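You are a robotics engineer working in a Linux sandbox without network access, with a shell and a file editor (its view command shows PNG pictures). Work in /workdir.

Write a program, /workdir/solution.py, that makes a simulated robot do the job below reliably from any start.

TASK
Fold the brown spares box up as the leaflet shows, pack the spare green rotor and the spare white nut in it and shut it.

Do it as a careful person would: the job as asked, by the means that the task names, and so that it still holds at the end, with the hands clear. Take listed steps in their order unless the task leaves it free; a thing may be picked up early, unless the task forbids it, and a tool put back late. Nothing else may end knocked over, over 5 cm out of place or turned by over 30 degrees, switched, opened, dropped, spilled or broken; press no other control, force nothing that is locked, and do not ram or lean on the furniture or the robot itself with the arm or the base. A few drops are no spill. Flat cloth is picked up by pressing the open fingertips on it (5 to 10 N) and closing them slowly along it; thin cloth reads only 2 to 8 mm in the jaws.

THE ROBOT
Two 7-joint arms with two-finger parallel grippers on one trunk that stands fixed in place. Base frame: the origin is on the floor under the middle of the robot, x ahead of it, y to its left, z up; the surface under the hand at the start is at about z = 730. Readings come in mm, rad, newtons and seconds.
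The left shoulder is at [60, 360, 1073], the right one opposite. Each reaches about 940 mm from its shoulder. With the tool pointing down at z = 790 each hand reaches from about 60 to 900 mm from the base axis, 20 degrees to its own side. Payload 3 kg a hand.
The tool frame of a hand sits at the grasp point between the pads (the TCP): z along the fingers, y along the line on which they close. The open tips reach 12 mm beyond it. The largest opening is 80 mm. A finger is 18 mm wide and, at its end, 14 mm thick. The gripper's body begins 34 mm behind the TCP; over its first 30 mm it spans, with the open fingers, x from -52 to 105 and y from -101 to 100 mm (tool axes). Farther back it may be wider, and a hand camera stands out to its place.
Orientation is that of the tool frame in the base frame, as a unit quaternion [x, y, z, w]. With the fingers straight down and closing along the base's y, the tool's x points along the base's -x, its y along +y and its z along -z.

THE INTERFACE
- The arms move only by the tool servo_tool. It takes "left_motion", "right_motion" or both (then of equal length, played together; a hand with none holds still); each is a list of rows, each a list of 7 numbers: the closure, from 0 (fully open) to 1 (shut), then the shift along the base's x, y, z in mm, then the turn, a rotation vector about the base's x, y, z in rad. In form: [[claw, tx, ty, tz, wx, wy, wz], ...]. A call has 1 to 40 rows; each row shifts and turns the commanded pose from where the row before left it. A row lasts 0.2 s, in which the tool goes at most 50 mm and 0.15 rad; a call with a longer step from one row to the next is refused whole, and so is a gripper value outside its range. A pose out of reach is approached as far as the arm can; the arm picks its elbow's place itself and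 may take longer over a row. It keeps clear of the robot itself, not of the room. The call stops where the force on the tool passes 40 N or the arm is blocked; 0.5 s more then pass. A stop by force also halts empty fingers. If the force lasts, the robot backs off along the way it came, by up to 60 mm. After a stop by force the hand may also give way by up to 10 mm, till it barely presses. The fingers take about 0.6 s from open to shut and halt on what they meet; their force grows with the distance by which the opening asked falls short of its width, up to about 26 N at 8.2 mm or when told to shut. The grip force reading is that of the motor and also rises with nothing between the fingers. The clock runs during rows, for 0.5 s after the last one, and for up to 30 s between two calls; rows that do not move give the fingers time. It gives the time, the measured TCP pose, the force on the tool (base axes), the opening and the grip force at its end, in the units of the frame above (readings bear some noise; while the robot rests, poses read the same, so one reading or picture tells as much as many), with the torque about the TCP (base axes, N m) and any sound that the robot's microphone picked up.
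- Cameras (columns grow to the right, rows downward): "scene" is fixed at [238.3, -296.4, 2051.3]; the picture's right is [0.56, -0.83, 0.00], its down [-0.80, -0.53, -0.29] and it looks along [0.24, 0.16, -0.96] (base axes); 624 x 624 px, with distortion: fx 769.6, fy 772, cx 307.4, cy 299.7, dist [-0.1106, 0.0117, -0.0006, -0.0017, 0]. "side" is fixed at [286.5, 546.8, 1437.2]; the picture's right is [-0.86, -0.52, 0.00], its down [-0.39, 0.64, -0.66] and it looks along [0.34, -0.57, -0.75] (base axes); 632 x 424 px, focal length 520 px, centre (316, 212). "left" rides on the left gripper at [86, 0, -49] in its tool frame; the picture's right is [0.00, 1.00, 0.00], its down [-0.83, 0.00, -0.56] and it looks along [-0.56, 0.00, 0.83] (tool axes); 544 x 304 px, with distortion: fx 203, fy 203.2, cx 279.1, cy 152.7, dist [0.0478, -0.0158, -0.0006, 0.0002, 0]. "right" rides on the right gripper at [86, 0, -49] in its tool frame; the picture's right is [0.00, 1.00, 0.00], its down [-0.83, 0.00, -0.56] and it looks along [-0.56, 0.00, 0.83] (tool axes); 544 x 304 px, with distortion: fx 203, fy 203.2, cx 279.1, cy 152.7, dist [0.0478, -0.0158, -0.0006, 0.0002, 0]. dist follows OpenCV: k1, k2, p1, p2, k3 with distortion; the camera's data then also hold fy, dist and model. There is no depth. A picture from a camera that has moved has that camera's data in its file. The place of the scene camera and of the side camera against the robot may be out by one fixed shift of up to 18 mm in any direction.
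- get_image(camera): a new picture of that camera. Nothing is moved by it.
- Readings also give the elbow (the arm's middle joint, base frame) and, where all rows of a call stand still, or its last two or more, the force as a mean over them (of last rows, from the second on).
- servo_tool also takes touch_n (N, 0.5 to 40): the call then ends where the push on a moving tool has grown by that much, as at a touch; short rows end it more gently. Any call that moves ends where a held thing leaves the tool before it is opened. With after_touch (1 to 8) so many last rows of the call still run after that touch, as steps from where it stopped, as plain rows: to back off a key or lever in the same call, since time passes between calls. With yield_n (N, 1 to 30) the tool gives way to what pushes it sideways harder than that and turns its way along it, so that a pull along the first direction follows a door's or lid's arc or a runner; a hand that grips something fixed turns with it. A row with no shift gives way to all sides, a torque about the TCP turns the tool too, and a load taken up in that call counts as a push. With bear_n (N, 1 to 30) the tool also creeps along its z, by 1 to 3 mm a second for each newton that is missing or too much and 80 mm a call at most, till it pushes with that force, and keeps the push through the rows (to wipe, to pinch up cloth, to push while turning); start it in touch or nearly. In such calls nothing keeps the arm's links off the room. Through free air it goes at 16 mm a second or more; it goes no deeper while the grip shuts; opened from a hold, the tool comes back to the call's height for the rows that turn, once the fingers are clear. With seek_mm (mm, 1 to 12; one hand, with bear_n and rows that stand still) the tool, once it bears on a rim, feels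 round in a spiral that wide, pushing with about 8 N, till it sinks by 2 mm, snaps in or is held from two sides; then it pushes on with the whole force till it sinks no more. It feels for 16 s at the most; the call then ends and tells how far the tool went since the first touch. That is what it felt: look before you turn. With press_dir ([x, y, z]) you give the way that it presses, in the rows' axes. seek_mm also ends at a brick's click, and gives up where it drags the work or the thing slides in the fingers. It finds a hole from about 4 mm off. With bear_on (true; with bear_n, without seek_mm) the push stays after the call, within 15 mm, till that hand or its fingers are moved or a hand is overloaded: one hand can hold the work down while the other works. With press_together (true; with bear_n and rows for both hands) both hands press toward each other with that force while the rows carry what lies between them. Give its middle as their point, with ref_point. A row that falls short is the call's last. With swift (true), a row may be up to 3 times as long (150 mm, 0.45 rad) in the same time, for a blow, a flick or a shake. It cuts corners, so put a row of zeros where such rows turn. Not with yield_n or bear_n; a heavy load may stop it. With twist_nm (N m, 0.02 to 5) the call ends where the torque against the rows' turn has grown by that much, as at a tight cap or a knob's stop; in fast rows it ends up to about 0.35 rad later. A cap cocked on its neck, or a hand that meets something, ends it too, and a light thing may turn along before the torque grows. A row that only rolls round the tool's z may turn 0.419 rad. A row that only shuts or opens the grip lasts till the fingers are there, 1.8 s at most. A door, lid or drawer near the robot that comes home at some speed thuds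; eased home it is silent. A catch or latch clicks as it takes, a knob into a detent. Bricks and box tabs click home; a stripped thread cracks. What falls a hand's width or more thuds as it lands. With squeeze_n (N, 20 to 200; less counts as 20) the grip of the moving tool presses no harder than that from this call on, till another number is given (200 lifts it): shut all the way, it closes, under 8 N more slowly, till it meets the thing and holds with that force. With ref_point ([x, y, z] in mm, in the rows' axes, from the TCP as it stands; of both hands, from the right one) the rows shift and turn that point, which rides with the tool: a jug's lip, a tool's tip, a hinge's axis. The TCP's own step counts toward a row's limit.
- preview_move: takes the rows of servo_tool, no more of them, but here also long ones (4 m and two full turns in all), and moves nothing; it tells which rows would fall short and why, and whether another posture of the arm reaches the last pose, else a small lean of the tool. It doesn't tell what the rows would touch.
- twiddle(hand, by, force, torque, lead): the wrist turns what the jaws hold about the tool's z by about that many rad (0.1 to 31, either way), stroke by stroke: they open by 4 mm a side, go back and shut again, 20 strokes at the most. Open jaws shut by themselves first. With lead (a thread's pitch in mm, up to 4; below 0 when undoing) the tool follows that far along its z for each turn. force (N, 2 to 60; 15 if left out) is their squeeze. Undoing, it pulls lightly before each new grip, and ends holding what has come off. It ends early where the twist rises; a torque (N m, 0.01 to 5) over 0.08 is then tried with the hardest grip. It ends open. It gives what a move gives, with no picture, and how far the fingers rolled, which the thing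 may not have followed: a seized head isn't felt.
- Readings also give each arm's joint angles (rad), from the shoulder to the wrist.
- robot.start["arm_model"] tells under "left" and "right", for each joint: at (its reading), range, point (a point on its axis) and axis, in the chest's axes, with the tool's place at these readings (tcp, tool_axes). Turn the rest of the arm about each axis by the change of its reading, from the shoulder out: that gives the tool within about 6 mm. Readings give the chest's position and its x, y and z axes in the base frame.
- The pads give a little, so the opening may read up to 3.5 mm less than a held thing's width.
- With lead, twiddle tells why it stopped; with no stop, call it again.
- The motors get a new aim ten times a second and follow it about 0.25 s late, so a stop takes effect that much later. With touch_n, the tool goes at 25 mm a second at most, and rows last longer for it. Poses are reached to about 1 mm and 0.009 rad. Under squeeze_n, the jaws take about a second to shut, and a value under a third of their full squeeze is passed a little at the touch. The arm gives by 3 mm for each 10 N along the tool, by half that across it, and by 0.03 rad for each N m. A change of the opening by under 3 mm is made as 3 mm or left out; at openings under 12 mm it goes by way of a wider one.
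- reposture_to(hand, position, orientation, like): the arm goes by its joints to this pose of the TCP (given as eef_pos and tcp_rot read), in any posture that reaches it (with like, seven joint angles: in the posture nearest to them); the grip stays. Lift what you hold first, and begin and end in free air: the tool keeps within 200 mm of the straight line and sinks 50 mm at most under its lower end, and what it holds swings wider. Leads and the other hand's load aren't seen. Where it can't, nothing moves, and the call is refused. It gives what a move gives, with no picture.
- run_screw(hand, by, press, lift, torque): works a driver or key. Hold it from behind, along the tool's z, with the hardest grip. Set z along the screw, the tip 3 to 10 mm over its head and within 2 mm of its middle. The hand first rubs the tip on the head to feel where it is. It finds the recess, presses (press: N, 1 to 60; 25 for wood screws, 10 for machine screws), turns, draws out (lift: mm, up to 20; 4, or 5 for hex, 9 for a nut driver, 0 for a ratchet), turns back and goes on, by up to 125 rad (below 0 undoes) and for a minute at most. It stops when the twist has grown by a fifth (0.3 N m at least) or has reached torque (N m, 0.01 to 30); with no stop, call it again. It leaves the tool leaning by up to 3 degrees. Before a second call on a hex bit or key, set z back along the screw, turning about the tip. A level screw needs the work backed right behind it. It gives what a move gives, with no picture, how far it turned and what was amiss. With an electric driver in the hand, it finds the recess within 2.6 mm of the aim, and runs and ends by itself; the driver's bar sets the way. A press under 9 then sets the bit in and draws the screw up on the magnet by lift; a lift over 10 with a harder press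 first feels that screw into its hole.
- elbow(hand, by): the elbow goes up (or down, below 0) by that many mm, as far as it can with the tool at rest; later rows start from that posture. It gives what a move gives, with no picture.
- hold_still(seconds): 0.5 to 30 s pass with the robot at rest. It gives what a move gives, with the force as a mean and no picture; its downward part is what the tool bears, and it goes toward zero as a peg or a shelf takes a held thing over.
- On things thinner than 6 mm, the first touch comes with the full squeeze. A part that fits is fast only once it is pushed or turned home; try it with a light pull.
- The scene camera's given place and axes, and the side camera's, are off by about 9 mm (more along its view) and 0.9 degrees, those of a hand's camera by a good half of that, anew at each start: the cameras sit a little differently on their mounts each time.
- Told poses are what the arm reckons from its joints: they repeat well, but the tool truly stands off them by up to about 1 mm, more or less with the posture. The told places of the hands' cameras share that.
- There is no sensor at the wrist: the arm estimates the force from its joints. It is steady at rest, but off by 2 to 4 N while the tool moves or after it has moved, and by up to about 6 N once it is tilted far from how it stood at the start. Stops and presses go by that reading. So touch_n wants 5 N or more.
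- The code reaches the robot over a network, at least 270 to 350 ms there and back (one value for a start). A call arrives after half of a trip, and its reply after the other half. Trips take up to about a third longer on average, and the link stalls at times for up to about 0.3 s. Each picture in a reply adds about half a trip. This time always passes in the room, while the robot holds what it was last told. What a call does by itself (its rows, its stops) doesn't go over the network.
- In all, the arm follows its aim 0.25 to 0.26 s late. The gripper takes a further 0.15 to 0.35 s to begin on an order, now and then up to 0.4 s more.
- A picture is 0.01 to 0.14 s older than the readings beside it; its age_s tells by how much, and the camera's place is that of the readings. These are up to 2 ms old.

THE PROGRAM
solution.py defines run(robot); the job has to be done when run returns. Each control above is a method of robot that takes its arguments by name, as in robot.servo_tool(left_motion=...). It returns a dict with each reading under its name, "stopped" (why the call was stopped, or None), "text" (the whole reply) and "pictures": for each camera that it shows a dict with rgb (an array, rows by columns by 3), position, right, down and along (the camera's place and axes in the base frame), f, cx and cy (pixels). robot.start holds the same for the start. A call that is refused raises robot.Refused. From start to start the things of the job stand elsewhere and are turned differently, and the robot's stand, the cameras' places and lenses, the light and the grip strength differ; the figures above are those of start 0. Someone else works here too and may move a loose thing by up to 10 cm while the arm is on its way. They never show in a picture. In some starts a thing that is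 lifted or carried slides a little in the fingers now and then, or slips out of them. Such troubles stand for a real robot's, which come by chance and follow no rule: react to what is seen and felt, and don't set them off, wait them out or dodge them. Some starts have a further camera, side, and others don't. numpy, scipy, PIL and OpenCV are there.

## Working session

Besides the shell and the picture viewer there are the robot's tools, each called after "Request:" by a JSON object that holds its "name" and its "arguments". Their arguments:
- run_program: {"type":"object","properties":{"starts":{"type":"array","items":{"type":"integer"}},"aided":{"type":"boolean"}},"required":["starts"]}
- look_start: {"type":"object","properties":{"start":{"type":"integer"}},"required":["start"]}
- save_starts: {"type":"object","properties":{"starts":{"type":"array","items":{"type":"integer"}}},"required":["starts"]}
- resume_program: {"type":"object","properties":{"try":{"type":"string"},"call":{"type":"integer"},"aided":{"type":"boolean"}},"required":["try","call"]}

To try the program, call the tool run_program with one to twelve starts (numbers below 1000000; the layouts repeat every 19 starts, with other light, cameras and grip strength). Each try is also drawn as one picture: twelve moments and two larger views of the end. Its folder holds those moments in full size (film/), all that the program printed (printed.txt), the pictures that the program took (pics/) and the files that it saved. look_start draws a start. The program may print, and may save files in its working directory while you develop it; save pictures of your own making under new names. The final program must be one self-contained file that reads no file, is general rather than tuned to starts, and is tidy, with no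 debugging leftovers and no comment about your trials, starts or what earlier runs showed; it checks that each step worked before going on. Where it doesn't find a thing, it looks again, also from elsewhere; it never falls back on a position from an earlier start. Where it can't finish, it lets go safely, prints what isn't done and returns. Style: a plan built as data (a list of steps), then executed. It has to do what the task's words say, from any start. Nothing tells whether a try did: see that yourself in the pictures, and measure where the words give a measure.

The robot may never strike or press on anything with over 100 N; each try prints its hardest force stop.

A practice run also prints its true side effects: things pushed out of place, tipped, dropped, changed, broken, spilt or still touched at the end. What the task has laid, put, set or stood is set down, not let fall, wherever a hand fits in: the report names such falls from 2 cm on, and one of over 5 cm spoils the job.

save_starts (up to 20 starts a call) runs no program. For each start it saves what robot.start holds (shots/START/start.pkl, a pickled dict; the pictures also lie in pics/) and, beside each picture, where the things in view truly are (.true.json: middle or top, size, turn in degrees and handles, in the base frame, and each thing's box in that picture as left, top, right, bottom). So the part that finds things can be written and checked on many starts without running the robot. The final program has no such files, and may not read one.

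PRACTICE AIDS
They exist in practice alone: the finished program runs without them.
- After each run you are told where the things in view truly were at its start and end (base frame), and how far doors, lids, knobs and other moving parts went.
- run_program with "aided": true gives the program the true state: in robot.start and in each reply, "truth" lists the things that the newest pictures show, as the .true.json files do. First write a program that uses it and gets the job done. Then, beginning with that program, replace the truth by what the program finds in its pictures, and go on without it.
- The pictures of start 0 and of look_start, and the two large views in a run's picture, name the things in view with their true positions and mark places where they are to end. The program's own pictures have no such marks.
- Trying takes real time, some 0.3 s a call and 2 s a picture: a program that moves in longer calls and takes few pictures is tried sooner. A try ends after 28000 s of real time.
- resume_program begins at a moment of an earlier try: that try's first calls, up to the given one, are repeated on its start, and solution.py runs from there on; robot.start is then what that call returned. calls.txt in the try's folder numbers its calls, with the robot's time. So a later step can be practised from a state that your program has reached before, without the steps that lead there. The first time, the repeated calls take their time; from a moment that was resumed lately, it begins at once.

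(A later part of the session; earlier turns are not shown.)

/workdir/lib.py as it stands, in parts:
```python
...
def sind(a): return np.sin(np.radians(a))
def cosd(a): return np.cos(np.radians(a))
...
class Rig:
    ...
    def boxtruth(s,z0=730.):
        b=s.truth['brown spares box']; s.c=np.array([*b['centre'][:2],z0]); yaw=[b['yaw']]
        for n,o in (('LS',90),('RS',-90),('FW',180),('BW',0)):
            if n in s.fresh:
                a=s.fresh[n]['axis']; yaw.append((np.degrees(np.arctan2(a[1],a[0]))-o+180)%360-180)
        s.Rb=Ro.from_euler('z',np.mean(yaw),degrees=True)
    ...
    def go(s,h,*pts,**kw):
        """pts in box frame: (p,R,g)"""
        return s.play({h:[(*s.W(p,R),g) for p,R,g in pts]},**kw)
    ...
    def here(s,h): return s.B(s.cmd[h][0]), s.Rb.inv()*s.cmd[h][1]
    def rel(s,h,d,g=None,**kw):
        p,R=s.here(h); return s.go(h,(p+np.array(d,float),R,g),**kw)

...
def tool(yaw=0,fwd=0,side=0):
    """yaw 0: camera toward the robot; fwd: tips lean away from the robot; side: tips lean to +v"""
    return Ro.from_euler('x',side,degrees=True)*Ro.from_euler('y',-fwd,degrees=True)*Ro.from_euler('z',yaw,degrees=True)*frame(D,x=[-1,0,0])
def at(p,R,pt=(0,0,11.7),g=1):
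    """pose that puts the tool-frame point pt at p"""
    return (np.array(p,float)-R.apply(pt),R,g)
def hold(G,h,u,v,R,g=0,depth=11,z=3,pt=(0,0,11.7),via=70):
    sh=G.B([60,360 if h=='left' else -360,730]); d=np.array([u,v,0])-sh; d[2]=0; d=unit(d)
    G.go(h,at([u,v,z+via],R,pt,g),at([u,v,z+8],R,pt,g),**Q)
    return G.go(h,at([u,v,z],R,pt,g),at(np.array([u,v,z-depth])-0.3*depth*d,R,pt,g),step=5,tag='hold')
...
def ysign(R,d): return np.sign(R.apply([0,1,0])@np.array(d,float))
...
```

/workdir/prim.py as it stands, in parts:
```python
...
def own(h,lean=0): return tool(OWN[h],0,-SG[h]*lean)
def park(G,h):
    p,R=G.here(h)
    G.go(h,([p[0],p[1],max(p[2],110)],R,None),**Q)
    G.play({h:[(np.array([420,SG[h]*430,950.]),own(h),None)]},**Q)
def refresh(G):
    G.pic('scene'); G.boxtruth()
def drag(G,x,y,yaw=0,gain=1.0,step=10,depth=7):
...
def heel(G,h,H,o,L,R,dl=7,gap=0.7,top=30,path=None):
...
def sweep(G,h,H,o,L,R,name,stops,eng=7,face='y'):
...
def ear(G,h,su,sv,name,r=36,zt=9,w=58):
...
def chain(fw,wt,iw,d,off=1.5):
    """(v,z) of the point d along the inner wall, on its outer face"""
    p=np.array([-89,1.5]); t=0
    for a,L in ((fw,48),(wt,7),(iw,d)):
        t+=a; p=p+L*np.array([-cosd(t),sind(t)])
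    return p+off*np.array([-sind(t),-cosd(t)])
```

```bash
cd /workdir; cat runs/030_start0/solution.py; cat runs/032_start0/solution.py; python3 my/lay.py 2>&1 | cut -c1-200 | head -24
```

```text
import sys; sys.path.insert(0,'/workdir')
from prim import *
def run(robot):
    G=Rig(robot); G.boxtruth()
    park(G,'left'); refresh(G)
    drag(G,475,20); drag(G,475,20)
    G.go('right',at([120,-200,120],own('right')),**Q)
    hold(G,'left',-62,30,tool(0,10,0),depth=11,z=4.5); G.boxtruth()
    R=own('right')
    if not heel(G,'right',(96.5,-40),(1,0),48.5,R,'RS'): return
    sweep(G,'right',(96.5,-40),(1,0),48.5,R,'RS',(152,))
    G.rel('left',[0,0,70],**Q); G.go('left',at([-170,120,100],own('left')),**Q); G.boxtruth()
    G.go('right',at([70,-40,90],tool(180,0,0)),**Q)
    hold(G,'right',70,-30,tool(180,0,0),depth=12,z=3); G.boxtruth()
    R=own('left')
    if not heel(G,'left',(-96.5,45),(-1,0),48.5,R,'LS'): return
    sweep(G,'left',(-96.5,45),(-1,0),48.5,R,'LS',(152,))
    G.rel('right',[0,0,80],**Q); G.go('right',at([100,-150,100],own('right')),tag='sides done'); G.boxtruth()
    G.go('left',at([0,135,90],tool()),**Q)
    hold(G,'left',0,135,tool(),depth=11); G.boxtruth()
    ear(G,'right',1,-1,'RF'); G.boxtruth()
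    ear(G,'right',-1,-1,'LF')
    G.rel('left',[0,0,80],tag='front ears done')
import sys; sys.path.insert(0,'/workdir')
from prim import *
def run(robot):
    G=Rig(robot); refresh(G)
    G.go('left',at([0,165,90],tool()),**Q)
    hold(G,'left',0,165,tool(),depth=11); G.boxtruth()
    ear(G,'right',1,-1,'RF'); G.boxtruth()
    ear(G,'right',-1,-1,'LF')
    G.rel('left',[0,0,90],**Q); G.go('left',at([0,200,100],own('left')),**Q); G.boxtruth()
    G.go('right',at([0,-135,100],tool()),**Q)
    hold(G,'right',0,-135,tool(),depth=11); G.boxtruth()
    ear(G,'left',1,1,'RB'); G.boxtruth()
    ear(G,'left',-1,1,'LB')
    G.rel('right',[0,0,90],tag='ears done')
```

```bash
cd /workdir; python3 - <<'E'
import json,glob,pickle,numpy as np
for n in range(19):
    T={}
    for f in glob.glob(f'shots/{n}/pics/*.true.json')+glob.glob(f'shots/{n}/*.true.json'):
        d=json.load(open(f)); d=d if isinstance(d,list) else d.get('things',d)
        for t in d: T[t['name']]=t
    b=T['brown spares box']; l=T.get('spares box leaflet',{}); r=T.get('spare green rotor',{}); u=T.get('spare white nut',{})
    k=lambda t:[int(x) for x in t['centre'][:2]]+[int(t['yaw'])] if t else None
    print(n,k(b),'leaf',k(l),'rotor',k(r),'nut',k(u))
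E
```

```text
0 [541, -29, -7] leaf [903, -4, -87] rotor [562, -396, -139] nut [550, -301, -169]
1 [505, -36, -20] leaf [915, 24, -88] rotor [533, -379, 158] nut [612, -324, 128]
2 [535, -1, 5] leaf None rotor [594, -282, -38] nut [504, -313, -68]
3 [588, -5, 2] leaf [969, 38, -84] rotor [538, -287, 46] nut [558, -381, 16]
4 [476, 54, -15] leaf [798, -57, -90] rotor [496, -352, -2] nut [441, -430, -32]
5 [422, -3, -21] leaf [800, -19, -82] rotor [435, -359, 50] nut [461, -451, 20]
6 [511, 91, -6] leaf [798, -10, -102] rotor [403, -259, 165] nut [475, -195, 135]
7 [641, -5, 3] leaf None rotor [570, -367, 75] nut [633, -439, 45]
8 [498, 40, -12] leaf None rotor [566, -328, 169] nut [634, -260, 139]
9 [467, 1, 24] leaf [854, 51, -99] rotor [490, -362, -95] nut [415, -302, -125]
10 [409, -62, -19] leaf None rotor [390, -334, 105] nut [481, -363, 75]
11 [611, 74, -8] leaf None rotor [586, -297, 19] nut [562, -389, -11]
12 [526, -3, -4] leaf None rotor [609, -348, 41] nut [623, -443, 11]
13 [591, -103, -16] leaf None rotor [571, -460, -115] nut [521, -378, -145]
14 [500, 12, -13] leaf None rotor [583, -353, -113] nut [530, -273, -143]
15 [593, -70, -13] leaf [919, -14, -90] rotor [511, -347, -64] nut [417, -334, -94]
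16 [474, 76, 14] leaf None rotor [504, -333, -25] nut [422, -383, -55]
17 [509, 46, -10] leaf None rotor [492, -372, -103] nut [426, -302, -133]
18 [582, -29, 32] leaf None rotor [496, -350, 123] nut [592, -351, 93]
```

```bash
cd /workdir; cat > solution.py <<'E'
import sys; sys.path.insert(0,'/workdir')
from prim import *
def run(robot):
    G=Rig(robot); G.boxtruth()
    park(G,'left'); refresh(G); x,y=G.c[0]-50,G.c[1]+40
    drag(G,x,y); drag(G,x,y)
    G.go('right',at([120,-200,120],own('right')),**Q)
    hold(G,'left',-62,30,tool(0,10,0),depth=11,z=4.5); G.boxtruth()
    R=own('right')
    heel(G,'right',(96.5,-40),(1,0),48.5,R)
    sweep(G,'right',(96.5,-40),(1,0),48.5,R,'RS',(60,90,120,152,))
    G.rel('left',[0,0,90],**Q); G.go('left',at([0,165,90],tool()),**Q)
    hold(G,'left',0,165,tool(),depth=11); G.boxtruth()
    ear(G,'right',1,-1,'RF',zt=13)
E
```

```text
(no output)
```

Request:
{"name": "run_program", "arguments": {"starts": [1,3,12], "aided": true}}

```text
start 1: the program ran to its end; ended at 80 s after 39 calls; force stops 1, the hardest at 40 N; side effects: spares box back is still touched; spares box lid is still touched; picture: runs/042_start1/film.png
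truly, at the start (base frame, mm): brown spares box middle [505.0, -36.0, 731.0], turned -20.0 degrees; spare green rotor middle [533.0, -379.0, 746.0], turned 158.0 degrees; brown spares box inside top [505.0, -35.0, 733.0], turned -20.0 degrees; spare white nut middle [612.0, -324.0, 743.0], turned 128.0 degrees; grey tray middle [563.0, -363.0, 735.0], turned 128.0 degrees; brown spares box right back ear middle [656.0, 30.0, 731.0], turned to 0.0 degrees (shut 90.0, open 0.0); brown spares box right lid wing middle [684.0, 138.0, 731.0], turned to 0.0 degrees (shut 90.0, open 0.0); brown spares box inner wall middle [448.0, -194.0, 731.0], turned to 0.0 degrees (shut 90.0, open 0.0); brown spares box right side middle [618.0, -77.0, 731.0], turned to 0.0 degrees (shut 90.0, open 0.0); brown spares box back wall middle [542.0, 70.0, 731.0], turned to -0.0 degrees (shut 90.0, open 0.0); spares box leaflet middle [915.0, 24.0, 863.0], turned -88.0 degrees; brown spares box wall top middle [457.0, -169.0, 731.0], turned to -0.0 degrees (shut 90.0, open 0.0); brown spares box lid middle [579.0, 172.0, 731.0], turned to 0.0 degrees (shut 90.0, open 0.0); brown spares box right front ear middle [580.0, -185.0, 731.0], turned to -0.0 degrees (shut 90.0, open 0.0); brown spares box front wall middle [467.0, -143.0, 731.0], turned to -0.0 degrees (shut 90.0, open 0.0); brown spares box lid flap middle [613.0, 270.0, 731.0], turned to 0.0 degrees (shut 90.0, open 0.0)
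truly, at the end (base frame, mm): brown spares box middle [456.0, 5.0, 731.0], turned -2.0 degrees; spare green rotor middle [533.0, -379.0, 746.0], turned 158.0 degrees; brown spares box inside top [456.0, 6.0, 733.0], turned -2.0 degrees; spare white nut middle [612.0, -324.0, 743.0], turned 128.0 degrees; brown spares box back wall middle [461.0, 118.0, 731.0], turned to -0.0 degrees (shut 90.0, open 0.0); brown spares box lid middle [465.0, 226.0, 731.0], turned to 0.0 degrees (shut 90.0, open 0.0); brown spares box right front ear middle [571.0, -115.0, 737.0], turned to 0.0 degrees (shut 90.0, open 0.0); brown spares box right lid wing middle [576.0, 224.0, 732.0], turned to 0.1 degrees (shut 90.0, open 0.0); brown spares box left lid wing middle [355.0, 233.0, 732.0], turned to 0.1 degrees (shut 90.0, open 0.0); brown spares box front wall middle [451.0, -109.0, 732.0], turned to 0.0 degrees (shut 90.0, open 0.0); brown spares box right back ear middle [580.0, 112.0, 737.0], turned to 0.0 degrees (shut 90.0, open 0.0); brown spares box left back ear middle [340.0, 122.0, 732.0], turned to 0.1 degrees (shut 90.0, open 0.0); brown spares box wall top middle [450.0, -136.0, 732.0], turned to -0.0 degrees (shut 90.0, open 0.0); brown spares box right side middle [576.0, 0.0, 737.0], turned to 12.7 degrees (shut 90.0, open 0.0); brown spares box inner wall middle [449.0, -163.0, 732.0], turned to -0.0 degrees (shut 90.0, open 0.0); brown spares box lid flap middle [469.0, 329.0, 732.0], turned to 0.0 degrees (shut 90.0, open 0.0)
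truly, parts that move: brown spares box right back ear turns from 90 (shut) to 0 (open) degrees: 0 at the start, 0 to 0 on the way, 0 at the end; brown spares box right lid wing turns from 90 (shut) to 0 (open) degrees: 0 at the start, 0 to 0.1 on the way, 0.1 at the end; brown spares box inner wall turns from 90 (shut) to 0 (open) degrees: 0 at the start, 0 to 0 on the way, -0 at the end; brown spares box right side turns from 90 (shut) to 0 (open) degrees: 0 at the start, 0 to 31.6 on the way, 12.7 at the end; brown spares box back wall turns from 90 (shut) to 0 (open) degrees: -0 at the start, -0 to -0 on the way, -0 at the end; brown spares box wall top turns from 90 (shut) to 0 (open) degrees: -0 at the start, -0 to -0 on the way, -0 at the end; brown spares box lid turns from 90 (shut) to 0 (open) degrees: 0 at the start, 0 to 0 on the way, 0 at the end; brown spares box right front ear turns from 90 (shut) to 0 (open) degrees: -0 at the start, -0 to -0 on the way, 0 at the end

start 3: the program ran to its end; ended at 82 s after 37 calls; force stops 0; side effects: spares box back is still touched; spares box lid is still touched; picture: runs/042_start3/film.png
truly, at the start (base frame, mm): brown spares box middle [588.0, -5.0, 731.0], turned 2.0 degrees; spare green rotor middle [538.0, -287.0, 746.0], turned 46.0 degrees; brown spares box inside top [588.0, -3.0, 733.0], turned 2.0 degrees; spare white nut middle [558.0, -381.0, 743.0], turned 16.0 degrees; brown spares box right back ear middle [704.0, 113.0, 731.0], turned to 0.0 degrees (shut 90.0, open 0.0); brown spares box right lid wing middle [690.0, 224.0, 731.0], turned to 0.0 degrees (shut 90.0, open 0.0); brown spares box back wall middle [584.0, 109.0, 731.0], turned to -0.0 degrees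 (shut 90.0, open 0.0); brown spares box right side middle [709.0, 0.0, 731.0], turned to 0.0 degrees (shut 90.0, open 0.0); brown spares box lid middle [579.0, 217.0, 731.0], turned to 0.0 degrees (shut 90.0, open 0.0); grey tray middle [541.0, -321.0, 735.0], turned 16.0 degrees; spares box leaflet middle [969.0, 38.0, 863.0], turned -84.0 degrees; brown spares box lid flap middle [575.0, 320.0, 731.0], turned to 0.0 degrees (shut 90.0, open 0.0); brown spares box left front ear middle [472.0, -124.0, 731.0], turned to -0.0 degrees (shut 90.0, open 0.0); brown spares box left back ear middle [463.0, 103.0, 731.0], turned to 0.0 degrees (shut 90.0, open 0.0); brown spares box inner wall middle [595.0, -172.0, 731.0], turned to -0.0 degrees (shut 90.0, open 0.0); brown spares box left lid wing middle [469.0, 215.0, 731.0], turned to 0.0 degrees (shut 90.0, open 0.0)
truly, at the end (base frame, mm): brown spares box middle [540.0, 34.0, 731.0], turned 0.0 degrees; spare green rotor middle [538.0, -287.0, 746.0], turned 46.0 degrees; brown spares box inside top [540.0, 35.0, 733.0], turned 0.0 degrees; spare white nut middle [558.0, -381.0, 743.0], turned 16.0 degrees; brown spares box back wall middle [540.0, 147.0, 731.0], turned to -0.0 degrees (shut 90.0, open 0.0); brown spares box lid middle [540.0, 255.0, 731.0], turned to 0.0 degrees (shut 90.0, open 0.0); brown spares box right front ear middle [660.0, -81.0, 737.0], turned to 0.0 degrees (shut 90.0, open 0.0); brown spares box right lid wing middle [651.0, 258.0, 732.0], turned to 0.1 degrees (shut 90.0, open 0.0); brown spares box front wall middle [540.0, -80.0, 732.0], turned to 0.0 degrees (shut 90.0, open 0.0); brown spares box left lid wing middle [430.0, 258.0, 732.0], turned to 0.1 degrees (shut 90.0,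 open 0.0); brown spares box right back ear middle [660.0, 146.0, 737.0], turned to 0.0 degrees (shut 90.0, open 0.0); brown spares box wall top middle [540.0, -107.0, 732.0], turned to -0.0 degrees (shut 90.0, open 0.0); brown spares box left back ear middle [420.0, 146.0, 732.0], turned to 0.0 degrees (shut 90.0, open 0.0); brown spares box right side middle [660.0, 34.0, 737.0], turned to 12.6 degrees (shut 90.0, open 0.0); brown spares box inner wall middle [540.0, -134.0, 732.0], turned to -0.0 degrees (shut 90.0, open 0.0); brown spares box lid flap middle [540.0, 359.0, 732.0], turned to 0.0 degrees (shut 90.0, open 0.0)
truly, parts that move: brown spares box right back ear turns from 90 (shut) to 0 (open) degrees: 0 at the start, 0 to 0 on the way, 0 at the end; brown spares box right lid wing turns from 90 (shut) to 0 (open) degrees: 0 at the start, 0 to 0.1 on the way, 0.1 at the end; brown spares box back wall turns from 90 (shut) to 0 (open) degrees: -0 at the start, -0 to -0 on the way, -0 at the end; brown spares box right side turns from 90 (shut) to 0 (open) degrees: 0 at the start, 0 to 31.8 on the way, 12.6 at the end; brown spares box lid turns from 90 (shut) to 0 (open) degrees: 0 at the start, 0 to 0 on the way, 0 at the end; brown spares box lid flap turns from 90 (shut) to 0 (open) degrees: 0 at the start, 0 to 0 on the way, 0 at the end; brown spares box left front ear turns from 90 (shut) to 0 (open) degrees: -0 at the start, -0 to -0 on the way, 0 at the end; brown spares box left back ear turns from 90 (shut) to 0 (open) degrees: 0 at the start, 0 to 0 on the way, 0 at the end

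start 12: the program ran to its end; ended at 77 s after 37 calls; force stops 0; side effects: spares box back is still touched; spares box lid is still touched; picture: runs/042_start12/film.png
truly, at the start (base frame, mm): brown spares box middle [526.0, -3.0, 731.0], turned -4.0 degrees; spare green rotor middle [609.0, -348.0, 746.0], turned 41.0 degrees; brown spares box inside top [526.0, -1.0, 733.0], turned -4.0 degrees; spare white nut middle [623.0, -443.0, 743.0], turned 11.0 degrees; brown spares box back wall middle [533.0, 110.0, 731.0], turned to -0.0 degrees (shut 90.0, open 0.0); brown spares box right side middle [647.0, -10.0, 731.0], turned to 0.0 degrees (shut 90.0, open 0.0); brown spares box front wall middle [519.0, -116.0, 731.0], turned to -0.0 degrees (shut 90.0, open 0.0); brown spares box left side middle [406.0, 5.0, 731.0], turned to 0.0 degrees (shut 90.0, open 0.0); brown spares box right back ear middle [653.0, 102.0, 731.0], turned to 0.0 degrees (shut 90.0, open 0.0); brown spares box wall top middle [518.0, -143.0, 731.0], turned to -0.0 degrees (shut 90.0, open 0.0); grey tray middle [610.0, -382.0, 735.0], turned 11.0 degrees; brown spares box left back ear middle [413.0, 117.0, 731.0], turned to 0.0 degrees (shut 90.0, open 0.0); brown spares box right front ear middle [640.0, -125.0, 731.0], turned to -0.0 degrees (shut 90.0, open 0.0); brown spares box inner wall middle [516.0, -170.0, 731.0], turned to 0.0 degrees (shut 90.0, open 0.0); brown spares box left front ear middle [399.0, -110.0, 731.0], turned to -0.0 degrees (shut 90.0, open 0.0); brown spares box lid middle [540.0, 218.0, 731.0], turned to 0.0 degrees (shut 90.0, open 0.0)
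truly, at the end (base frame, mm): brown spares box middle [478.0, 37.0, 731.0], turned -1.0 degrees; spare green rotor middle [609.0, -348.0, 746.0], turned 41.0 degrees; brown spares box inside top [478.0, 39.0, 733.0], turned -1.0 degrees; spare white nut middle [623.0, -443.0, 743.0], turned 11.0 degrees; brown spares box back wall middle [480.0, 150.0, 731.0], turned to -0.0 degrees (shut 90.0, open 0.0); brown spares box lid middle [482.0, 258.0, 731.0], turned to 0.0 degrees (shut 90.0, open 0.0); brown spares box right front ear middle [553.0, -48.0, 763.0], turned to 93.0 degrees (shut 90.0, open 0.0); brown spares box right back ear middle [585.0, 148.0, 754.0], turned to -2.6 degrees (shut 90.0, open 0.0); brown spares box left lid wing middle [371.0, 263.0, 732.0], turned to 0.1 degrees (shut 90.0, open 0.0); brown spares box right side middle [582.0, 35.0, 755.0], turned to 72.5 degrees (shut 90.0, open 0.0); brown spares box right lid wing middle [593.0, 260.0, 732.0], turned to 0.1 degrees (shut 90.0, open 0.0); brown spares box front wall middle [476.0, -76.0, 732.0], turned to 0.0 degrees (shut 90.0, open 0.0); brown spares box left back ear middle [360.0, 152.0, 732.0], turned to 0.0 degrees (shut 90.0, open 0.0); brown spares box wall top middle [476.0, -104.0, 732.0], turned to -0.0 degrees (shut 90.0, open 0.0); brown spares box inner wall middle [475.0, -130.0, 732.0], turned to -0.0 degrees (shut 90.0, open 0.0); brown spares box lid flap middle [484.0, 362.0, 732.0], turned to 0.0 degrees (shut 90.0, open 0.0)
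truly, parts that move: brown spares box back wall turns from 90 (shut) to 0 (open) degrees: -0 at the start, -0 to -0 on the way, -0 at the end; brown spares box right side turns from 90 (shut) to 0 (open) degrees: 0 at the start, 0 to 140.5 on the way, 72.5 at the end; brown spares box front wall turns from 90 (shut) to 0 (open) degrees: -0 at the start, -0 to -0 on the way, 0 at the end; brown spares box left side turns from 90 (shut) to 0 (open) degrees: 0 at the start, 0 to 0 on the way, 0 at the end; brown spares box right back ear turns from 90 (shut) to 0 (open) degrees: 0 at the start, -10.2 to 0 on the way, -2.6 at the end; brown spares box wall top turns from 90 (shut) to 0 (open) degrees: -0 at the start, -0 to -0 on the way, -0 at the end; brown spares box left back ear turns from 90 (shut) to 0 (open) degrees: 0 at the start, 0 to 0 on the way, 0 at the end; brown spares box right front ear turns from 90 (shut) to 0 (open) degrees: -0 at the start, -10.2 to 172 on the way, 93 at the end
```

```bash
cd /workdir; for n in 3 2 1; do N=$n C=130 my/L | grep -vE "press  L|drag|half|slide"; done
```

```text
/workdir/runs/042_start1
  box at [468.   3. 730.] -5.814311118331307
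  box at [457.   5. 730.] -1.7746864013243677
[29] hold  L -64,29,16 e 2,-3,11 F 1,1,32 |  box=1,0,1 y-2 
[39] press zc3.4 e-0.7  R 156,-40,16 e 4,0,2 F 7,1,-1 | RS=3 box=-1,-1,1 y-2 
  edge 45.4
[41] arc  R 148,-41,39 e 4,-1,1 F 7,0,-2 | RS=32 box=-1,-1,1 y-2 
[43] off  R 166,-39,15 e 1,1,1 F 0,-1,2 | RS=10 box=-1,-1,1 y-2 
[47] 60  R 134,-40,49 e 1,0,0 F 0,0,1 | RS=17 box=-1,-1,1 y-2 
[49] 90  R 111,-40,55 e 2,0,0 F 1,0,0 |  box=-1,-1,1 y-2 
[50] 120  R 90,-39,49 e 1,1,1 F 1,1,0 |  box=-1,-1,1 y-2 
[52] 152  R 74,-39,32 e 1,1,0 F 0,-1,2 |  box=-1,-1,1 y-2 
[55] free  R 133,-40,92 e 1,0,0 F -1,-1,0 |  box=-1,-1,1 y-2 
[62] hold  L 0,164,15 e 3,-2,11 F 0,1,33 |  box=-2,0,1 y-2 
[71] RF90  R 90,-96,25 e 1,1,0 F 1,0,1 w58.5 f0 | RS=13 box=0,0,1 y-2 
[76] pinch  R 97,-64,25 e 1,1,1 F -1,1,2 |  box=0,0,1 y-2 
[80] free  R 90,-102,91 e 0,1,0 F 0,0,0 w58.1 f0 |  box=0,0,1 y-2 
/workdir/runs/042_start12
  box at [482.  36. 730.] -0.6583509581467809
  box at [480.  37. 730.] -0.4583509581467809
[28] hold  L -66,31,16 e 1,-1,11 F 0,-1,30 |  box=0,0,1 y0 
[37] press zc3.7 e0.2  R 156,-41,15 e 4,-1,2 F 10,-1,0 | RS=2 box=-1,0,1 y-1 
  edge 45.0
[39] arc  R 147,-42,39 e 4,-2,1 F 10,-3,0 | RS=33 box=-2,-1,1 y-1 
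[41] off  R 164,-40,15 e -1,0,0 F 0,0,2 | RS=11 box=-2,0,1 y-1 
[44] 60  R 135,-39,51 e 2,1,3 F 9,2,3 | RS=54 box=-2,-1,1 y-1 
[46] 90  R 110,-40,58 e 1,0,3 F 4,1,3 | RS=88 box=-2,-1,1 y-1 
[48] 120  R 89,-40,52 e 0,0,3 F 2,1,4 | RS=118 box=-2,-1,1 y-1 
[50] 152  R 76,-39,40 e 2,1,8 F 2,-1,15 | RS=140 RF=-10 RB=-10 box=-2,-1,1 y-1 
[53] free  R 131,-40,91 e -1,0,0 F 0,2,0 | RS=73 RF=-3 RB=-3 box=-2,-1,1 y-1 
[59] hold  L -1,166,15 e 2,0,11 F 0,2,31 |  box=-2,0,1 y-1 
[68] RF90  R 89,-97,26 e -1,-1,1 F 0,-1,1 w58.6 f0 | RS=86 RF=90 box=0,0,1 y-1  R:fing-RF-1
[73] pinch  R 95,-66,25 e -1,-1,0 F -2,-1,3 w6.5 f22 | RS=90 RF=172 box=0,0,1 y-1  R:fing-RS0 R:fing-RF-1
[77] free  R 90,-104,92 e 0,-1,0 F 0,-1,1 w57.5 f0 | RS=72 RF=93 box=0,0,1 y-1 
/workdir/runs/042_start3
  box at [546.  33. 730.] 1.116610270540076
  box at [542.  34. 730.] 0.4583509581467809
[28] hold  L -63,29,16 e 3,-3,11 F 2,0,26 |  box=1,0,1 y0 
[38] press zc3.2 e-0.1  R 155,-42,14 e 3,-2,2 F 10,-2,1 | RS=2 box=-1,-1,1 y0 
  edge 44.3
[40] arc  R 146,-43,38 e 4,-3,2 F 9,-5,1 | RS=32 box=-2,-1,1 y0 
[42] off  R 165,-41,14 e 0,-1,1 F 0,-2,1 | RS=10 box=-2,-1,1 y0 
[47] 60  R 133,-41,49 e 0,-1,1 F 2,-2,1 | RS=13 box=-2,-1,1 y0 
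[48] 90  R 109,-41,56 e 0,-1,1 F 1,-2,0 |  box=-2,-1,1 y0 
[50] 120  R 89,-41,50 e 0,-1,1 F 1,-1,1 |  box=-2,-1,1 y0 
[52] 152  R 73,-40,33 e 0,0,1 F 0,-1,1 |  box=-2,-1,1 y0 
[56] free  R 132,-41,92 e 0,-1,0 F 0,-3,1 |  box=-2,-1,1 y0 
[63] hold  L 0,165,15 e 3,-1,11 F -3,1,26 |  box=-3,0,1 y0 
[72] RF90  R 89,-98,25 e 0,-1,1 F 1,-3,0 w58.0 f0 |  box=0,0,1 y0 
[78] pinch  R 96,-65,25 e 0,0,1 F 0,-2,2 |  box=0,0,1 y0 
[82] free  R 89,-104,93 e -1,-1,1 F 2,-1,1 w58.0 f0 |  box=0,0,1 y0 
```

```bash
cd /workdir; cat >> prim.py <<'E'

def ear2(G,h,su,sv,name,end=-72,z=36):
    R=own(h)
    def S(u,v,z=z): return at([su*u,sv*v,z],R)
    p,_=G.here(h)
    G.go(h,(p*[1,1,0]+[0,0,max(p[2],100)],R,1),S(142,128,90),S(142,128),**Q)
    G.go(h,S(115,130),S(95,130),S(78,124),S(64,113),S(55,99),step=12,tag=name+' a')
    G.go(h,S(52,-end+9),step=8,tag=name)
    G.go(h,S(55,99),S(60,125),S(60,135,90),step=15,tag='free')
E
cat > solution.py <<'E'
import sys; sys.path.insert(0,'/workdir')
from prim import *
def run(robot):
    G=Rig(robot); refresh(G)
    G.go('left',at([0,110,120],tool()),**Q)
    hold(G,'left',-17,120,tool(),depth=12); G.boxtruth()
    ear2(G,'right',-1,-1,'LF')
    ear2(G,'right',1,-1,'RF')
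    R=tool(180); h='right'; U=25
    G.go(h,at([0,-200,100],own(h)),at([U,-200,100],R),**Q)
    edge,z=heel(G,h,(U,-89),(0,-1),102,R,path=[(-5.5,0),(-5.5,6),(-5.5,13),(-6.5,26),(-12,42),(-19,54)])
    ys=ysign(R,[0,1,0]); W=44
    def P(v,z,w=W,lean=0): return at([U,v,z],tool(180,0,lean),(0,ys*(w/2+14),11.7),1-w/80)
    def N(v,z,w,lean=0): return at([U,v,z],tool(180,0,lean),(0,ys*w/2,11.7),1-w/80)
    def E(fw,wt,iw,low=5,pre=2,lean=0):
        if fw+wt+iw<90: c=chain(fw,wt,iw,47)-[0,low]
        else: c=chain(fw,wt,iw,47-low)
        return P(*(c+pre*np.array([cosd(fw),-sind(fw)])),lean=lean)
    G.go(h,P(-200,3),P(-200,3),P(-200,3),P(-200,3),P(-187,2),P(-186,10),P(-184,20),step=6,tag='a0')
    G.go(h,E(15,12,10),E(21,19,14),E(28,32,14),step=10,tag='a')
    G.go(h,E(35,44,14),E(48,46,14),step=10,tag='b0')
    G.go(h,E(60,46,14),step=10,tag='b')
    G.go(h,E(72,46,14),step=10,tag='c0')
    G.go(h,E(80,46,14),step=10,tag='c')
    G.go(h,E(80,58,14),step=6,tag='d')
    G.go(h,E(80,70,14),step=6,tag='e')
    G.rel('left',[0,0,60],**Q); G.go('left',at([-17,220,100],tool()),**Q)
    G.go(h,E(80,84,14),step=6,tag='f')
    G.go(h,N(-55,44,W),step=4,tag='g')
    G.go(h,N(-55,37,W),step=4,tag='h')
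    G.go(h,N(-56,30,38),step=3,tag='i')
    G.go(h,N(-62,22,30),step=3,tag='j')
    G.go(h,N(-70,16,22),step=3,tag='k')
E
python3 - <<'E'
s=open('/workdir/solution.py').read()
s=s.replace("    G.rel('left',[0,0,60],**Q); G.go('left',at([-17,220,100],tool()),**Q)\n","")
s=s.replace("U=25","U=50").replace("(0,-1),102,R","(0,-1),105,R").replace("P(-187,2),P(-186,10),P(-184,20)","P(-189,2),P(-188,10),P(-186,20)").replace("chain(fw,wt,iw,47)","chain(fw,wt,iw,49.5)").replace("47-low","49.5-low")
open('/workdir/solution.py','w').write(s)
E
```

```text
(no output)
```

Request:
{"name": "resume_program", "arguments": {"try": "030_start0", "call": 45, "aided": true}}

```text
start 0: the program ran to its end; ended at 162 s after 35 calls; force stops 1, the hardest at 46 N; side effects: spares box is still touched; spares box front is still touched; spares box inner is still touched; spares box lid is still touched; picture: runs/043_start0/film.png
truly, at the start (base frame, mm): brown spares box middle [541.0, -29.0, 731.0], turned -7.0 degrees; spare green rotor middle [562.0, -396.0, 746.0], turned -139.0 degrees; brown spares box inside top [541.0, -27.0, 733.0], turned -7.0 degrees; spare white nut middle [550.0, -301.0, 743.0], turned -169.0 degrees; brown spares box right side middle [661.0, -43.0, 731.0], turned to 0.0 degrees (shut 90.0, open 0.0); brown spares box right back ear middle [674.0, 69.0, 731.0], turned to 0.0 degrees (shut 90.0, open 0.0); brown spares box back wall middle [554.0, 83.0, 731.0], turned to -0.0 degrees (shut 90.0, open 0.0); brown spares box right front ear middle [647.0, -157.0, 731.0], turned to -0.0 degrees (shut 90.0, open 0.0); brown spares box front wall middle [528.0, -142.0, 731.0], turned to -0.0 degrees (shut 90.0, open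 0.0); brown spares box wall top middle [525.0, -169.0, 731.0], turned to -0.0 degrees (shut 90.0, open 0.0); brown spares box left side middle [421.0, -15.0, 731.0], turned to 0.0 degrees (shut 90.0, open 0.0); brown spares box right lid wing middle [677.0, 181.0, 731.0], turned to 0.0 degrees (shut 90.0, open 0.0); spares box leaflet middle [903.0, -4.0, 863.0], turned -87.0 degrees; brown spares box lid middle [567.0, 191.0, 731.0], turned to 0.0 degrees (shut 90.0, open 0.0); brown spares box inner wall middle [521.0, -196.0, 731.0], turned to 0.0 degrees (shut 90.0, open 0.0); brown spares box left back ear middle [435.0, 97.0, 731.0], turned to 0.0 degrees (shut 90.0, open 0.0)
truly, at the end (base frame, mm): brown spares box middle [478.0, 19.0, 731.0], turned -2.0 degrees; spare green rotor middle [562.0, -396.0, 746.0], turned -139.0 degrees; brown spares box inside top [478.0, 21.0, 733.0], turned -2.0 degrees; spare white nut middle [550.0, -301.0, 743.0], turned -169.0 degrees; brown spares box right front ear middle [543.0, -69.0, 756.0], turned to 89.6 degrees (shut 90.0, open 0.0); brown spares box back wall middle [482.0, 132.0, 731.0], turned to 0.0 degrees (shut 90.0, open 0.0); brown spares box inner wall middle [476.0, -55.0, 757.0], turned to 61.1 degrees (shut 90.0, open 0.0); brown spares box front wall middle [475.0, -70.0, 756.0], turned to 88.9 degrees (shut 90.0, open 0.0); brown spares box wall top middle [476.0, -67.0, 779.0], turned to 97.3 degrees (shut 90.0, open 0.0); brown spares box left back ear middle [382.0, 135.0, 755.0], turned to -7.1 degrees (shut 90.0, open 0.0); brown spares box right side middle [575.0, 16.0, 756.0], turned to 90.0 degrees (shut 90.0, open 0.0); brown spares box lid middle [485.0, 240.0, 731.0], turned to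 0.0 degrees (shut 90.0, open 0.0); brown spares box right back ear middle [579.0, 129.0, 755.0], turned to -2.4 degrees (shut 90.0, open 0.0); brown spares box left lid wing middle [374.0, 247.0, 732.0], turned to 0.1 degrees (shut 90.0, open 0.0); brown spares box left side middle [382.0, 22.0, 756.0], turned to 90.0 degrees (shut 90.0, open 0.0); brown spares box right lid wing middle [596.0, 240.0, 732.0], turned to 0.1 degrees (shut 90.0, open 0.0)
truly, parts that move: brown spares box right side turns from 90 (shut) to 0 (open) degrees: 0 at the start, 0 to 91.7 on the way, 90 at the end; brown spares box right back ear turns from 90 (shut) to 0 (open) degrees: 0 at the start, -2.4 to 0 on the way, -2.4 at the end; brown spares box back wall turns from 90 (shut) to 0 (open) degrees: -0 at the start, -0 to -0 on the way, 0 at the end; brown spares box right front ear turns from 90 (shut) to 0 (open) degrees: -0 at the start, -2.5 to 124.6 on the way, 89.6 at the end; brown spares box front wall turns from 90 (shut) to 0 (open) degrees: -0 at the start, -0 to 89.9 on the way, 88.9 at the end; brown spares box wall top turns from 90 (shut) to 0 (open) degrees: -0 at the start, -1.2 to 97.4 on the way, 97.3 at the end; brown spares box left side turns from 90 (shut) to 0 (open) degrees: 0 at the start, 0 to 91.6 on the way, 90 at the end; brown spares box right lid wing turns from 90 (shut) to 0 (open) degrees: 0 at the start, 0 to 0.1 on the way, 0.1 at the end
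```

```bash
cd /workdir; my/L
```

```text
/workdir/runs/043_start0
[100] hold  L -18,119,14 e 3,-2,12 F -3,-1,29 | LS=74 RS=73 RF=-2 LB=-7 RB=-2 box=0,0,1 y-2 
[106] LF a  R -55,-99,48 e 0,0,0 F 0,0,-2 | LS=89 LF=87 box=0,0,1 y-2 
[108] LF  R -51,-81,48 e 1,0,0 F 0,0,-2 | LS=85 LF=114 box=0,0,1 y-2 
[110] free  R -60,-135,101 e 0,0,0 F 2,-2,-2 | LS=74 LF=58 box=0,0,1 y-2 
[116] RF a  R 56,-99,48 e 1,0,0 F 1,-3,-5 | RS=89 RF=87 box=0,0,1 y-2 
[117] RF  R 53,-81,48 e 1,0,0 F -2,-1,-3 | RS=84 RF=113 box=0,0,1 y-2 
[120] free  R 61,-135,102 e 1,0,0 F -1,-1,-2 | RS=73 RF=57 box=0,0,1 y-2 
[132] press zc3.5 e-0.0  R 51,-205,14 e 1,-4,2 F -5,-12,5 | RF=61 box=1,0,1 y-1  R:body-RF-4
  edge 101.9
[135] arc  R 51,-187,66 e 1,-1,0 F 1,-5,-3 | RF=57 FW=19 WT=13 IW=12 box=1,1,1 y-1 
[138] off  R 51,-214,13 e 1,0,0 F -2,0,-2 | FW=2 WT=-1 IW=-1 box=1,1,1 y-1  R:body-RF-5
[141] a0  R 51,-225,31 e 1,-3,-1 F -2,-5,-2 w42.6 f0 | FW=9 WT=2 IW=2 box=1,1,1 y-1 
[144] a  R 50,-185,83 e 0,-1,0 F -3,-5,-2 w42.9 f0 | FW=22 WT=38 IW=15 box=1,1,1 y-1 
[146] b0  R 50,-144,96 e 0,-1,-1 F -4,-4,-1 w43.1 f0 | LS=67 LF=63 RF=62 FW=41 WT=56 IW=13 box=1,1,1 y-1 
[147] b  R 50,-126,99 e 0,0,0 F -3,-3,-1 w43.1 f0 | LS=65 RS=64 LF=72 RF=72 FW=54 WT=58 IW=11 box=1,1,1 y-1 
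[148] c0  R 50,-108,97 e 0,0,0 F 1,-2,-2 w43.3 f0 | LF=83 RF=83 FW=65 WT=58 box=1,1,1 y-1 
[149] c  R 50,-96,94 e 0,0,0 F -1,-4,0 w43.3 f0 | LF=92 RF=92 FW=74 box=1,1,1 y-1 
[151] d  R 50,-88,88 e 0,1,3 F -4,-2,5 w43.5 f0 | LS=67 RS=67 LF=101 RF=102 FW=78 WT=62 box=1,1,1 y-1 
[152] e  R 50,-82,80 e 0,3,4 F -7,0,8 w44.1 f1 | LS=72 RS=72 LF=110 RF=110 FW=81 WT=67 IW=13 box=1,1,1 y-1 
[153] f  R 51,-77,70 e 1,5,7 F -4,6,12 w44.8 f3 | LS=79 RS=79 LF=120 RF=120 FW=83 WT=75 box=1,1,1 y-1 
[155] g  R 50,-74,61 e 0,3,5 F -3,3,8 w44.1 f1 | LS=90 RS=91 LF=121 RF=124 FW=85 WT=86 box=1,1,1 y-1 
[156] h  R 50,-74,59 e 0,3,11 F -7,1,21 w43.9 f1 | LS=92 RS=92 LF=122 RF=125 WT=87 IW=12 box=1,1,1 y-1 
[158] i  R 52,-71,61 e 2,4,19 F 0,0,-1 w50.7 f0 stopped in row 3 (right hand): the force on the tool passed its limit at 46 N (the readings are from after the | LS=90 RS=90 LF=112 RF=116 FW=90 WT=86 IW=8 box=2,2,1 y-1 
[161] j  R 50,-77,34 e 0,0,0 F 0,2,2 w30.2 f1 | LF=90 RF=90 FW=89 WT=97 IW=47 box=2,-1,1 y-2  R:fing-FW-1 R:fing-WT-1
[162] k  R 50,-80,28 e 0,1,0 F 0,3,1 w23.0 f3 | IW=61 box=2,-1,1 y-2  R:fing-FW-1 R:fing-WT-1
```

```bash
cd /workdir; cat > solution.py <<'E'
import sys; sys.path.insert(0,'/workdir')
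from prim import *
def run(robot):
    G=Rig(robot); refresh(G)
    R=tool(180); h='right'; U=52; LI=49.5
    G.go(h,at([0,-200,100],own(h)),at([U,-200,100],R),**Q)
    G.go('left',at([-17,105,100],tool()),**Q)
    hold(G,'left',-17,105,tool(),depth=13); G.boxtruth()
    edge,z=heel(G,h,(U,-144),(0,-1),LI,R,path=[(-6,0),(-6,4),(-9,9),(-13.5,15),(-16.5,21),(-19,25),(-21,29)])
    ys=ysign(R,[0,1,0]); W=42
    def P(v,z,w=W,lean=0): return at([U,v,z],tool(180,0,lean),(0,ys*(w/2+14),11.7),1-w/80)
    def N(v,z,w,lean=0): return at([U,v,z],tool(180,0,lean),(0,ys*w/2,11.7),1-w/80)
    def E(fw,wt,iw,low=6,pre=2,lean=0,dirn=None):
        if fw+wt+iw<85: c=chain(fw,wt,iw,LI)-[0,low]
        else: c=chain(fw,wt,iw,LI-low)
        a=fw if dirn is None else dirn
        return P(*(c+pre*np.array([cosd(a),-sind(a)])),lean=lean)
    G.go(h,P(-202,3),P(-202,3),P(-202,3),P(-202,3),P(-187,2),E(0,5,17,pre=8),E(0,8,25,pre=11,dirn=20),E(0,8,34,pre=11,dirn=28),step=6,tag='a0')
    G.go(h,E(0,8,44,pre=9,dirn=32),E(0,8,56,pre=7,dirn=35),step=6,tag='a1')
    G.go(h,E(2,16,56,pre=3),E(14,18,56),step=6,tag='a2')
    G.go(h,E(26,18,56),E(38,18,56),step=10,tag='b0')
    G.go(h,E(50,18,56),E(62,18,56),step=10,tag='b')
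    G.go(h,E(72,18,56),step=10,tag='c')
    G.go(h,E(81,18,56),step=6,tag='d')
    G.go(h,E(82,30,56),step=6,tag='e')
    G.go(h,E(82,42,56),step=6,tag='f')
    def M(fw,wt,iw,w=W,d=30): return N(*(chain(fw,wt,iw,d)-[0,3]),w)
    G.go(h,M(82,56,56),step=4,tag='g')
    G.go(h,M(82,70,56),step=4,tag='h')
    G.go(h,N(-61,28,36),step=3,tag='i')
    G.go(h,N(-67,21,28),step=3,tag='j')
    G.go(h,N(-73,16,20),step=3,tag='k')
    G.go(h,*[at([U,-85.5,14],R)]*5,squeeze_n=200,tag='pinch')
    G.go(h,*[at([U,-85.5,14],R,g=0.5)]*5,at([U,-85.5,90],R,g=0.5),tag='free')
E
```

```text
(no output)
```

Request:
{"name": "resume_program", "arguments": {"try": "032_start0", "call": 79, "aided": true}}

```text
start 0: the program ran to its end; ended at 246 s after 28 calls; force stops 1, the hardest at 40 N; side effects: spares box is still touched; spares box lid is still touched; picture: runs/044_start0/film.png
truly, at the start (base frame, mm): brown spares box middle [541.0, -29.0, 731.0], turned -7.0 degrees; spare green rotor middle [562.0, -396.0, 746.0], turned -139.0 degrees; brown spares box inside top [541.0, -27.0, 733.0], turned -7.0 degrees; spare white nut middle [550.0, -301.0, 743.0], turned -169.0 degrees; brown spares box right side middle [661.0, -43.0, 731.0], turned to 0.0 degrees (shut 90.0, open 0.0); brown spares box right back ear middle [674.0, 69.0, 731.0], turned to 0.0 degrees (shut 90.0, open 0.0); brown spares box back wall middle [554.0, 83.0, 731.0], turned to -0.0 degrees (shut 90.0, open 0.0); brown spares box right front ear middle [647.0, -157.0, 731.0], turned to -0.0 degrees (shut 90.0, open 0.0); brown spares box front wall middle [528.0, -142.0, 731.0], turned to -0.0 degrees (shut 90.0, open 0.0); brown spares box wall top middle [525.0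, -169.0, 731.0], turned to -0.0 degrees (shut 90.0, open 0.0); brown spares box left side middle [421.0, -15.0, 731.0], turned to 0.0 degrees (shut 90.0, open 0.0); brown spares box right lid wing middle [677.0, 181.0, 731.0], turned to 0.0 degrees (shut 90.0, open 0.0); spares box leaflet middle [903.0, -4.0, 863.0], turned -87.0 degrees; brown spares box lid middle [567.0, 191.0, 731.0], turned to 0.0 degrees (shut 90.0, open 0.0); brown spares box inner wall middle [521.0, -196.0, 731.0], turned to 0.0 degrees (shut 90.0, open 0.0); brown spares box left back ear middle [435.0, 97.0, 731.0], turned to 0.0 degrees (shut 90.0, open 0.0)
truly, at the end (base frame, mm): brown spares box middle [478.0, 20.0, 732.0], turned -2.0 degrees; spare green rotor middle [562.0, -396.0, 746.0], turned -139.0 degrees; brown spares box inside top [478.0, 22.0, 733.0], turned -2.0 degrees; spare white nut middle [550.0, -301.0, 743.0], turned -169.0 degrees; brown spares box back wall middle [482.0, 133.0, 731.0], turned to -0.0 degrees (shut 90.0, open 0.0); brown spares box left back ear middle [404.0, 106.0, 762.0], turned to 95.1 degrees (shut 90.0, open 0.0); brown spares box right front ear middle [551.0, -68.0, 763.0], turned to 90.0 degrees (shut 90.0, open 0.0); brown spares box right back ear middle [559.0, 101.0, 762.0], turned to 95.5 degrees (shut 90.0, open 0.0); brown spares box front wall middle [474.0, -93.0, 732.0], turned to 0.4 degrees (shut 90.0, open 0.0); brown spares box lid middle [486.0, 241.0, 731.0], turned to 0.0 degrees (shut 90.0, open 0.0); brown spares box wall top middle [474.0, -120.0, 732.0], turned to 0.8 degrees (shut 90.0, open 0.0); brown spares box right side middle [582.0, 17.0, 755.0], turned to 73.2 degrees (shut 90.0, open 0.0); brown spares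 box left side middle [375.0, 24.0, 755.0], turned to 73.5 degrees (shut 90.0, open 0.0); brown spares box inner wall middle [473.0, -147.0, 733.0], turned to 0.9 degrees (shut 90.0, open 0.0); brown spares box left front ear middle [400.0, -61.0, 763.0], turned to 93.2 degrees (shut 90.0, open 0.0); brown spares box left lid wing middle [375.0, 248.0, 732.0], turned to 0.1 degrees (shut 90.0, open 0.0)
truly, parts that move: brown spares box right side turns from 90 (shut) to 0 (open) degrees: 0 at the start, 0 to 73.2 on the way, 73.2 at the end; brown spares box right back ear turns from 90 (shut) to 0 (open) degrees: 0 at the start, 0 to 96 on the way, 95.5 at the end; brown spares box back wall turns from 90 (shut) to 0 (open) degrees: -0 at the start, -0 to -0 on the way, -0 at the end; brown spares box right front ear turns from 90 (shut) to 0 (open) degrees: -0 at the start, -0 to 90.1 on the way, 90 at the end; brown spares box front wall turns from 90 (shut) to 0 (open) degrees: -0 at the start, -0 to 0.5 on the way, 0.4 at the end; brown spares box wall top turns from 90 (shut) to 0 (open) degrees: -0 at the start, -0 to 0.9 on the way, 0.8 at the end; brown spares box left side turns from 90 (shut) to 0 (open) degrees: 0 at the start, 0 to 73.5 on the way, 73.5 at the end; brown spares box right lid wing turns from 90 (shut) to 0 (open) degrees: 0 at the start, 0 to 0.1 on the way, 0.1 at the end
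```

```bash
cd /workdir; my/L
```

```text
/workdir/runs/044_start0
[206] hold  L -17,105,14 e 3,-2,13 F -3,-2,31 | LS=74 RS=72 RF=90 LB=96 RB=96 box=0,0,1 y-2  L:cam-LB-3
[213] press zc3.2 e0.0  R 52,-205,13 e 0,-4,0 F 1,-11,-3 |  box=0,0,1 y-1  L:cam-LB-1
  edge 46.7
[215] arc  R 53,-200,24 e 1,-16,-17 F 0,-1,-1 stopped in row 5 (left hand): the force on the tool passed its limit at 40 N (the readings are from after the  | IW=1 box=0,7,2 y-1  L:cam-LB-5
[217] off  R 53,-214,13 e 1,0,0 F -1,-3,-2 |  box=0,7,1 y-1  L:cam-LB-5
[221] a0  R 53,-207,36 e 1,0,1 F 1,-1,-4 w42.2 f0 |  box=0,7,1 y-1  L:cam-LB-5
[223] a1  R 52,-197,49 e 0,-1,1 F 0,-1,-2 w42.2 f0 | LF=93 box=0,7,1 y-1  L:cam-LB-5
[225] a2  R 52,-178,72 e 0,0,1 F -2,1,-3 w42.2 f0 |  box=0,7,1 y-1  L:cam-LB-5
[226] b0  R 52,-150,89 e 0,-1,1 F 0,1,-3 w42.2 f0 |  box=0,7,2 y-1  L:cam-LB-5
[228] b  R 52,-117,92 e 0,0,0 F -2,0,-2 w42.2 f0 |  box=0,7,2 y-1  L:cam-LB-5
[229] c  R 53,-104,90 e 1,-1,1 F -2,0,-3 w42.2 f0 |  box=0,7,1 y-1  L:cam-LB-6
[231] d  R 52,-91,85 e 0,0,0 F 2,0,-2 w42.2 f0 |  box=0,7,1 y-1  L:cam-LB-5
[232] e  R 52,-86,76 e 0,0,0 F 1,2,-2 w42.2 f0 |  box=0,7,2 y-1  L:cam-LB-5
[233] f  R 52,-83,66 e 0,0,0 F -1,0,-4 w42.2 f0 |  box=0,7,2 y-1  L:cam-LB-5
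[235] g  R 52,-82,57 e 0,0,0 F -1,-1,-2 w42.2 f0 |  box=0,7,1 y-1  L:cam-LB-5
[236] h  R 52,-84,49 e 0,0,0 F -1,0,0 w42.2 f0 |  box=0,7,1 y-1  L:cam-LB-5
[238] i  R 53,-79,40 e 1,0,1 F -1,0,-2 w36.3 f0 |  box=0,7,2 y-1  L:cam-LB-5
[239] j  R 52,-81,34 e 0,0,1 F -1,0,-3 w28.1 f0 |  box=0,7,1 y-1  L:cam-LB-5
[241] k  R 52,-83,28 e 0,0,1 F -1,-1,-2 w21.3 f0 |  box=0,7,2 y-1  L:cam-LB-5
[243] pinch  R 53,-85,27 e 1,0,2 F -2,2,-2 w2.9 f26 |  box=2,0,2 y-2  L:cam-LB-1 R:fing-RF-1 R:body-RF2
[246] free  R 52,-86,103 e 0,-1,1 F -3,0,-3 w39.9 f0 |  box=2,0,2 y-2  L:cam-LB-1
```

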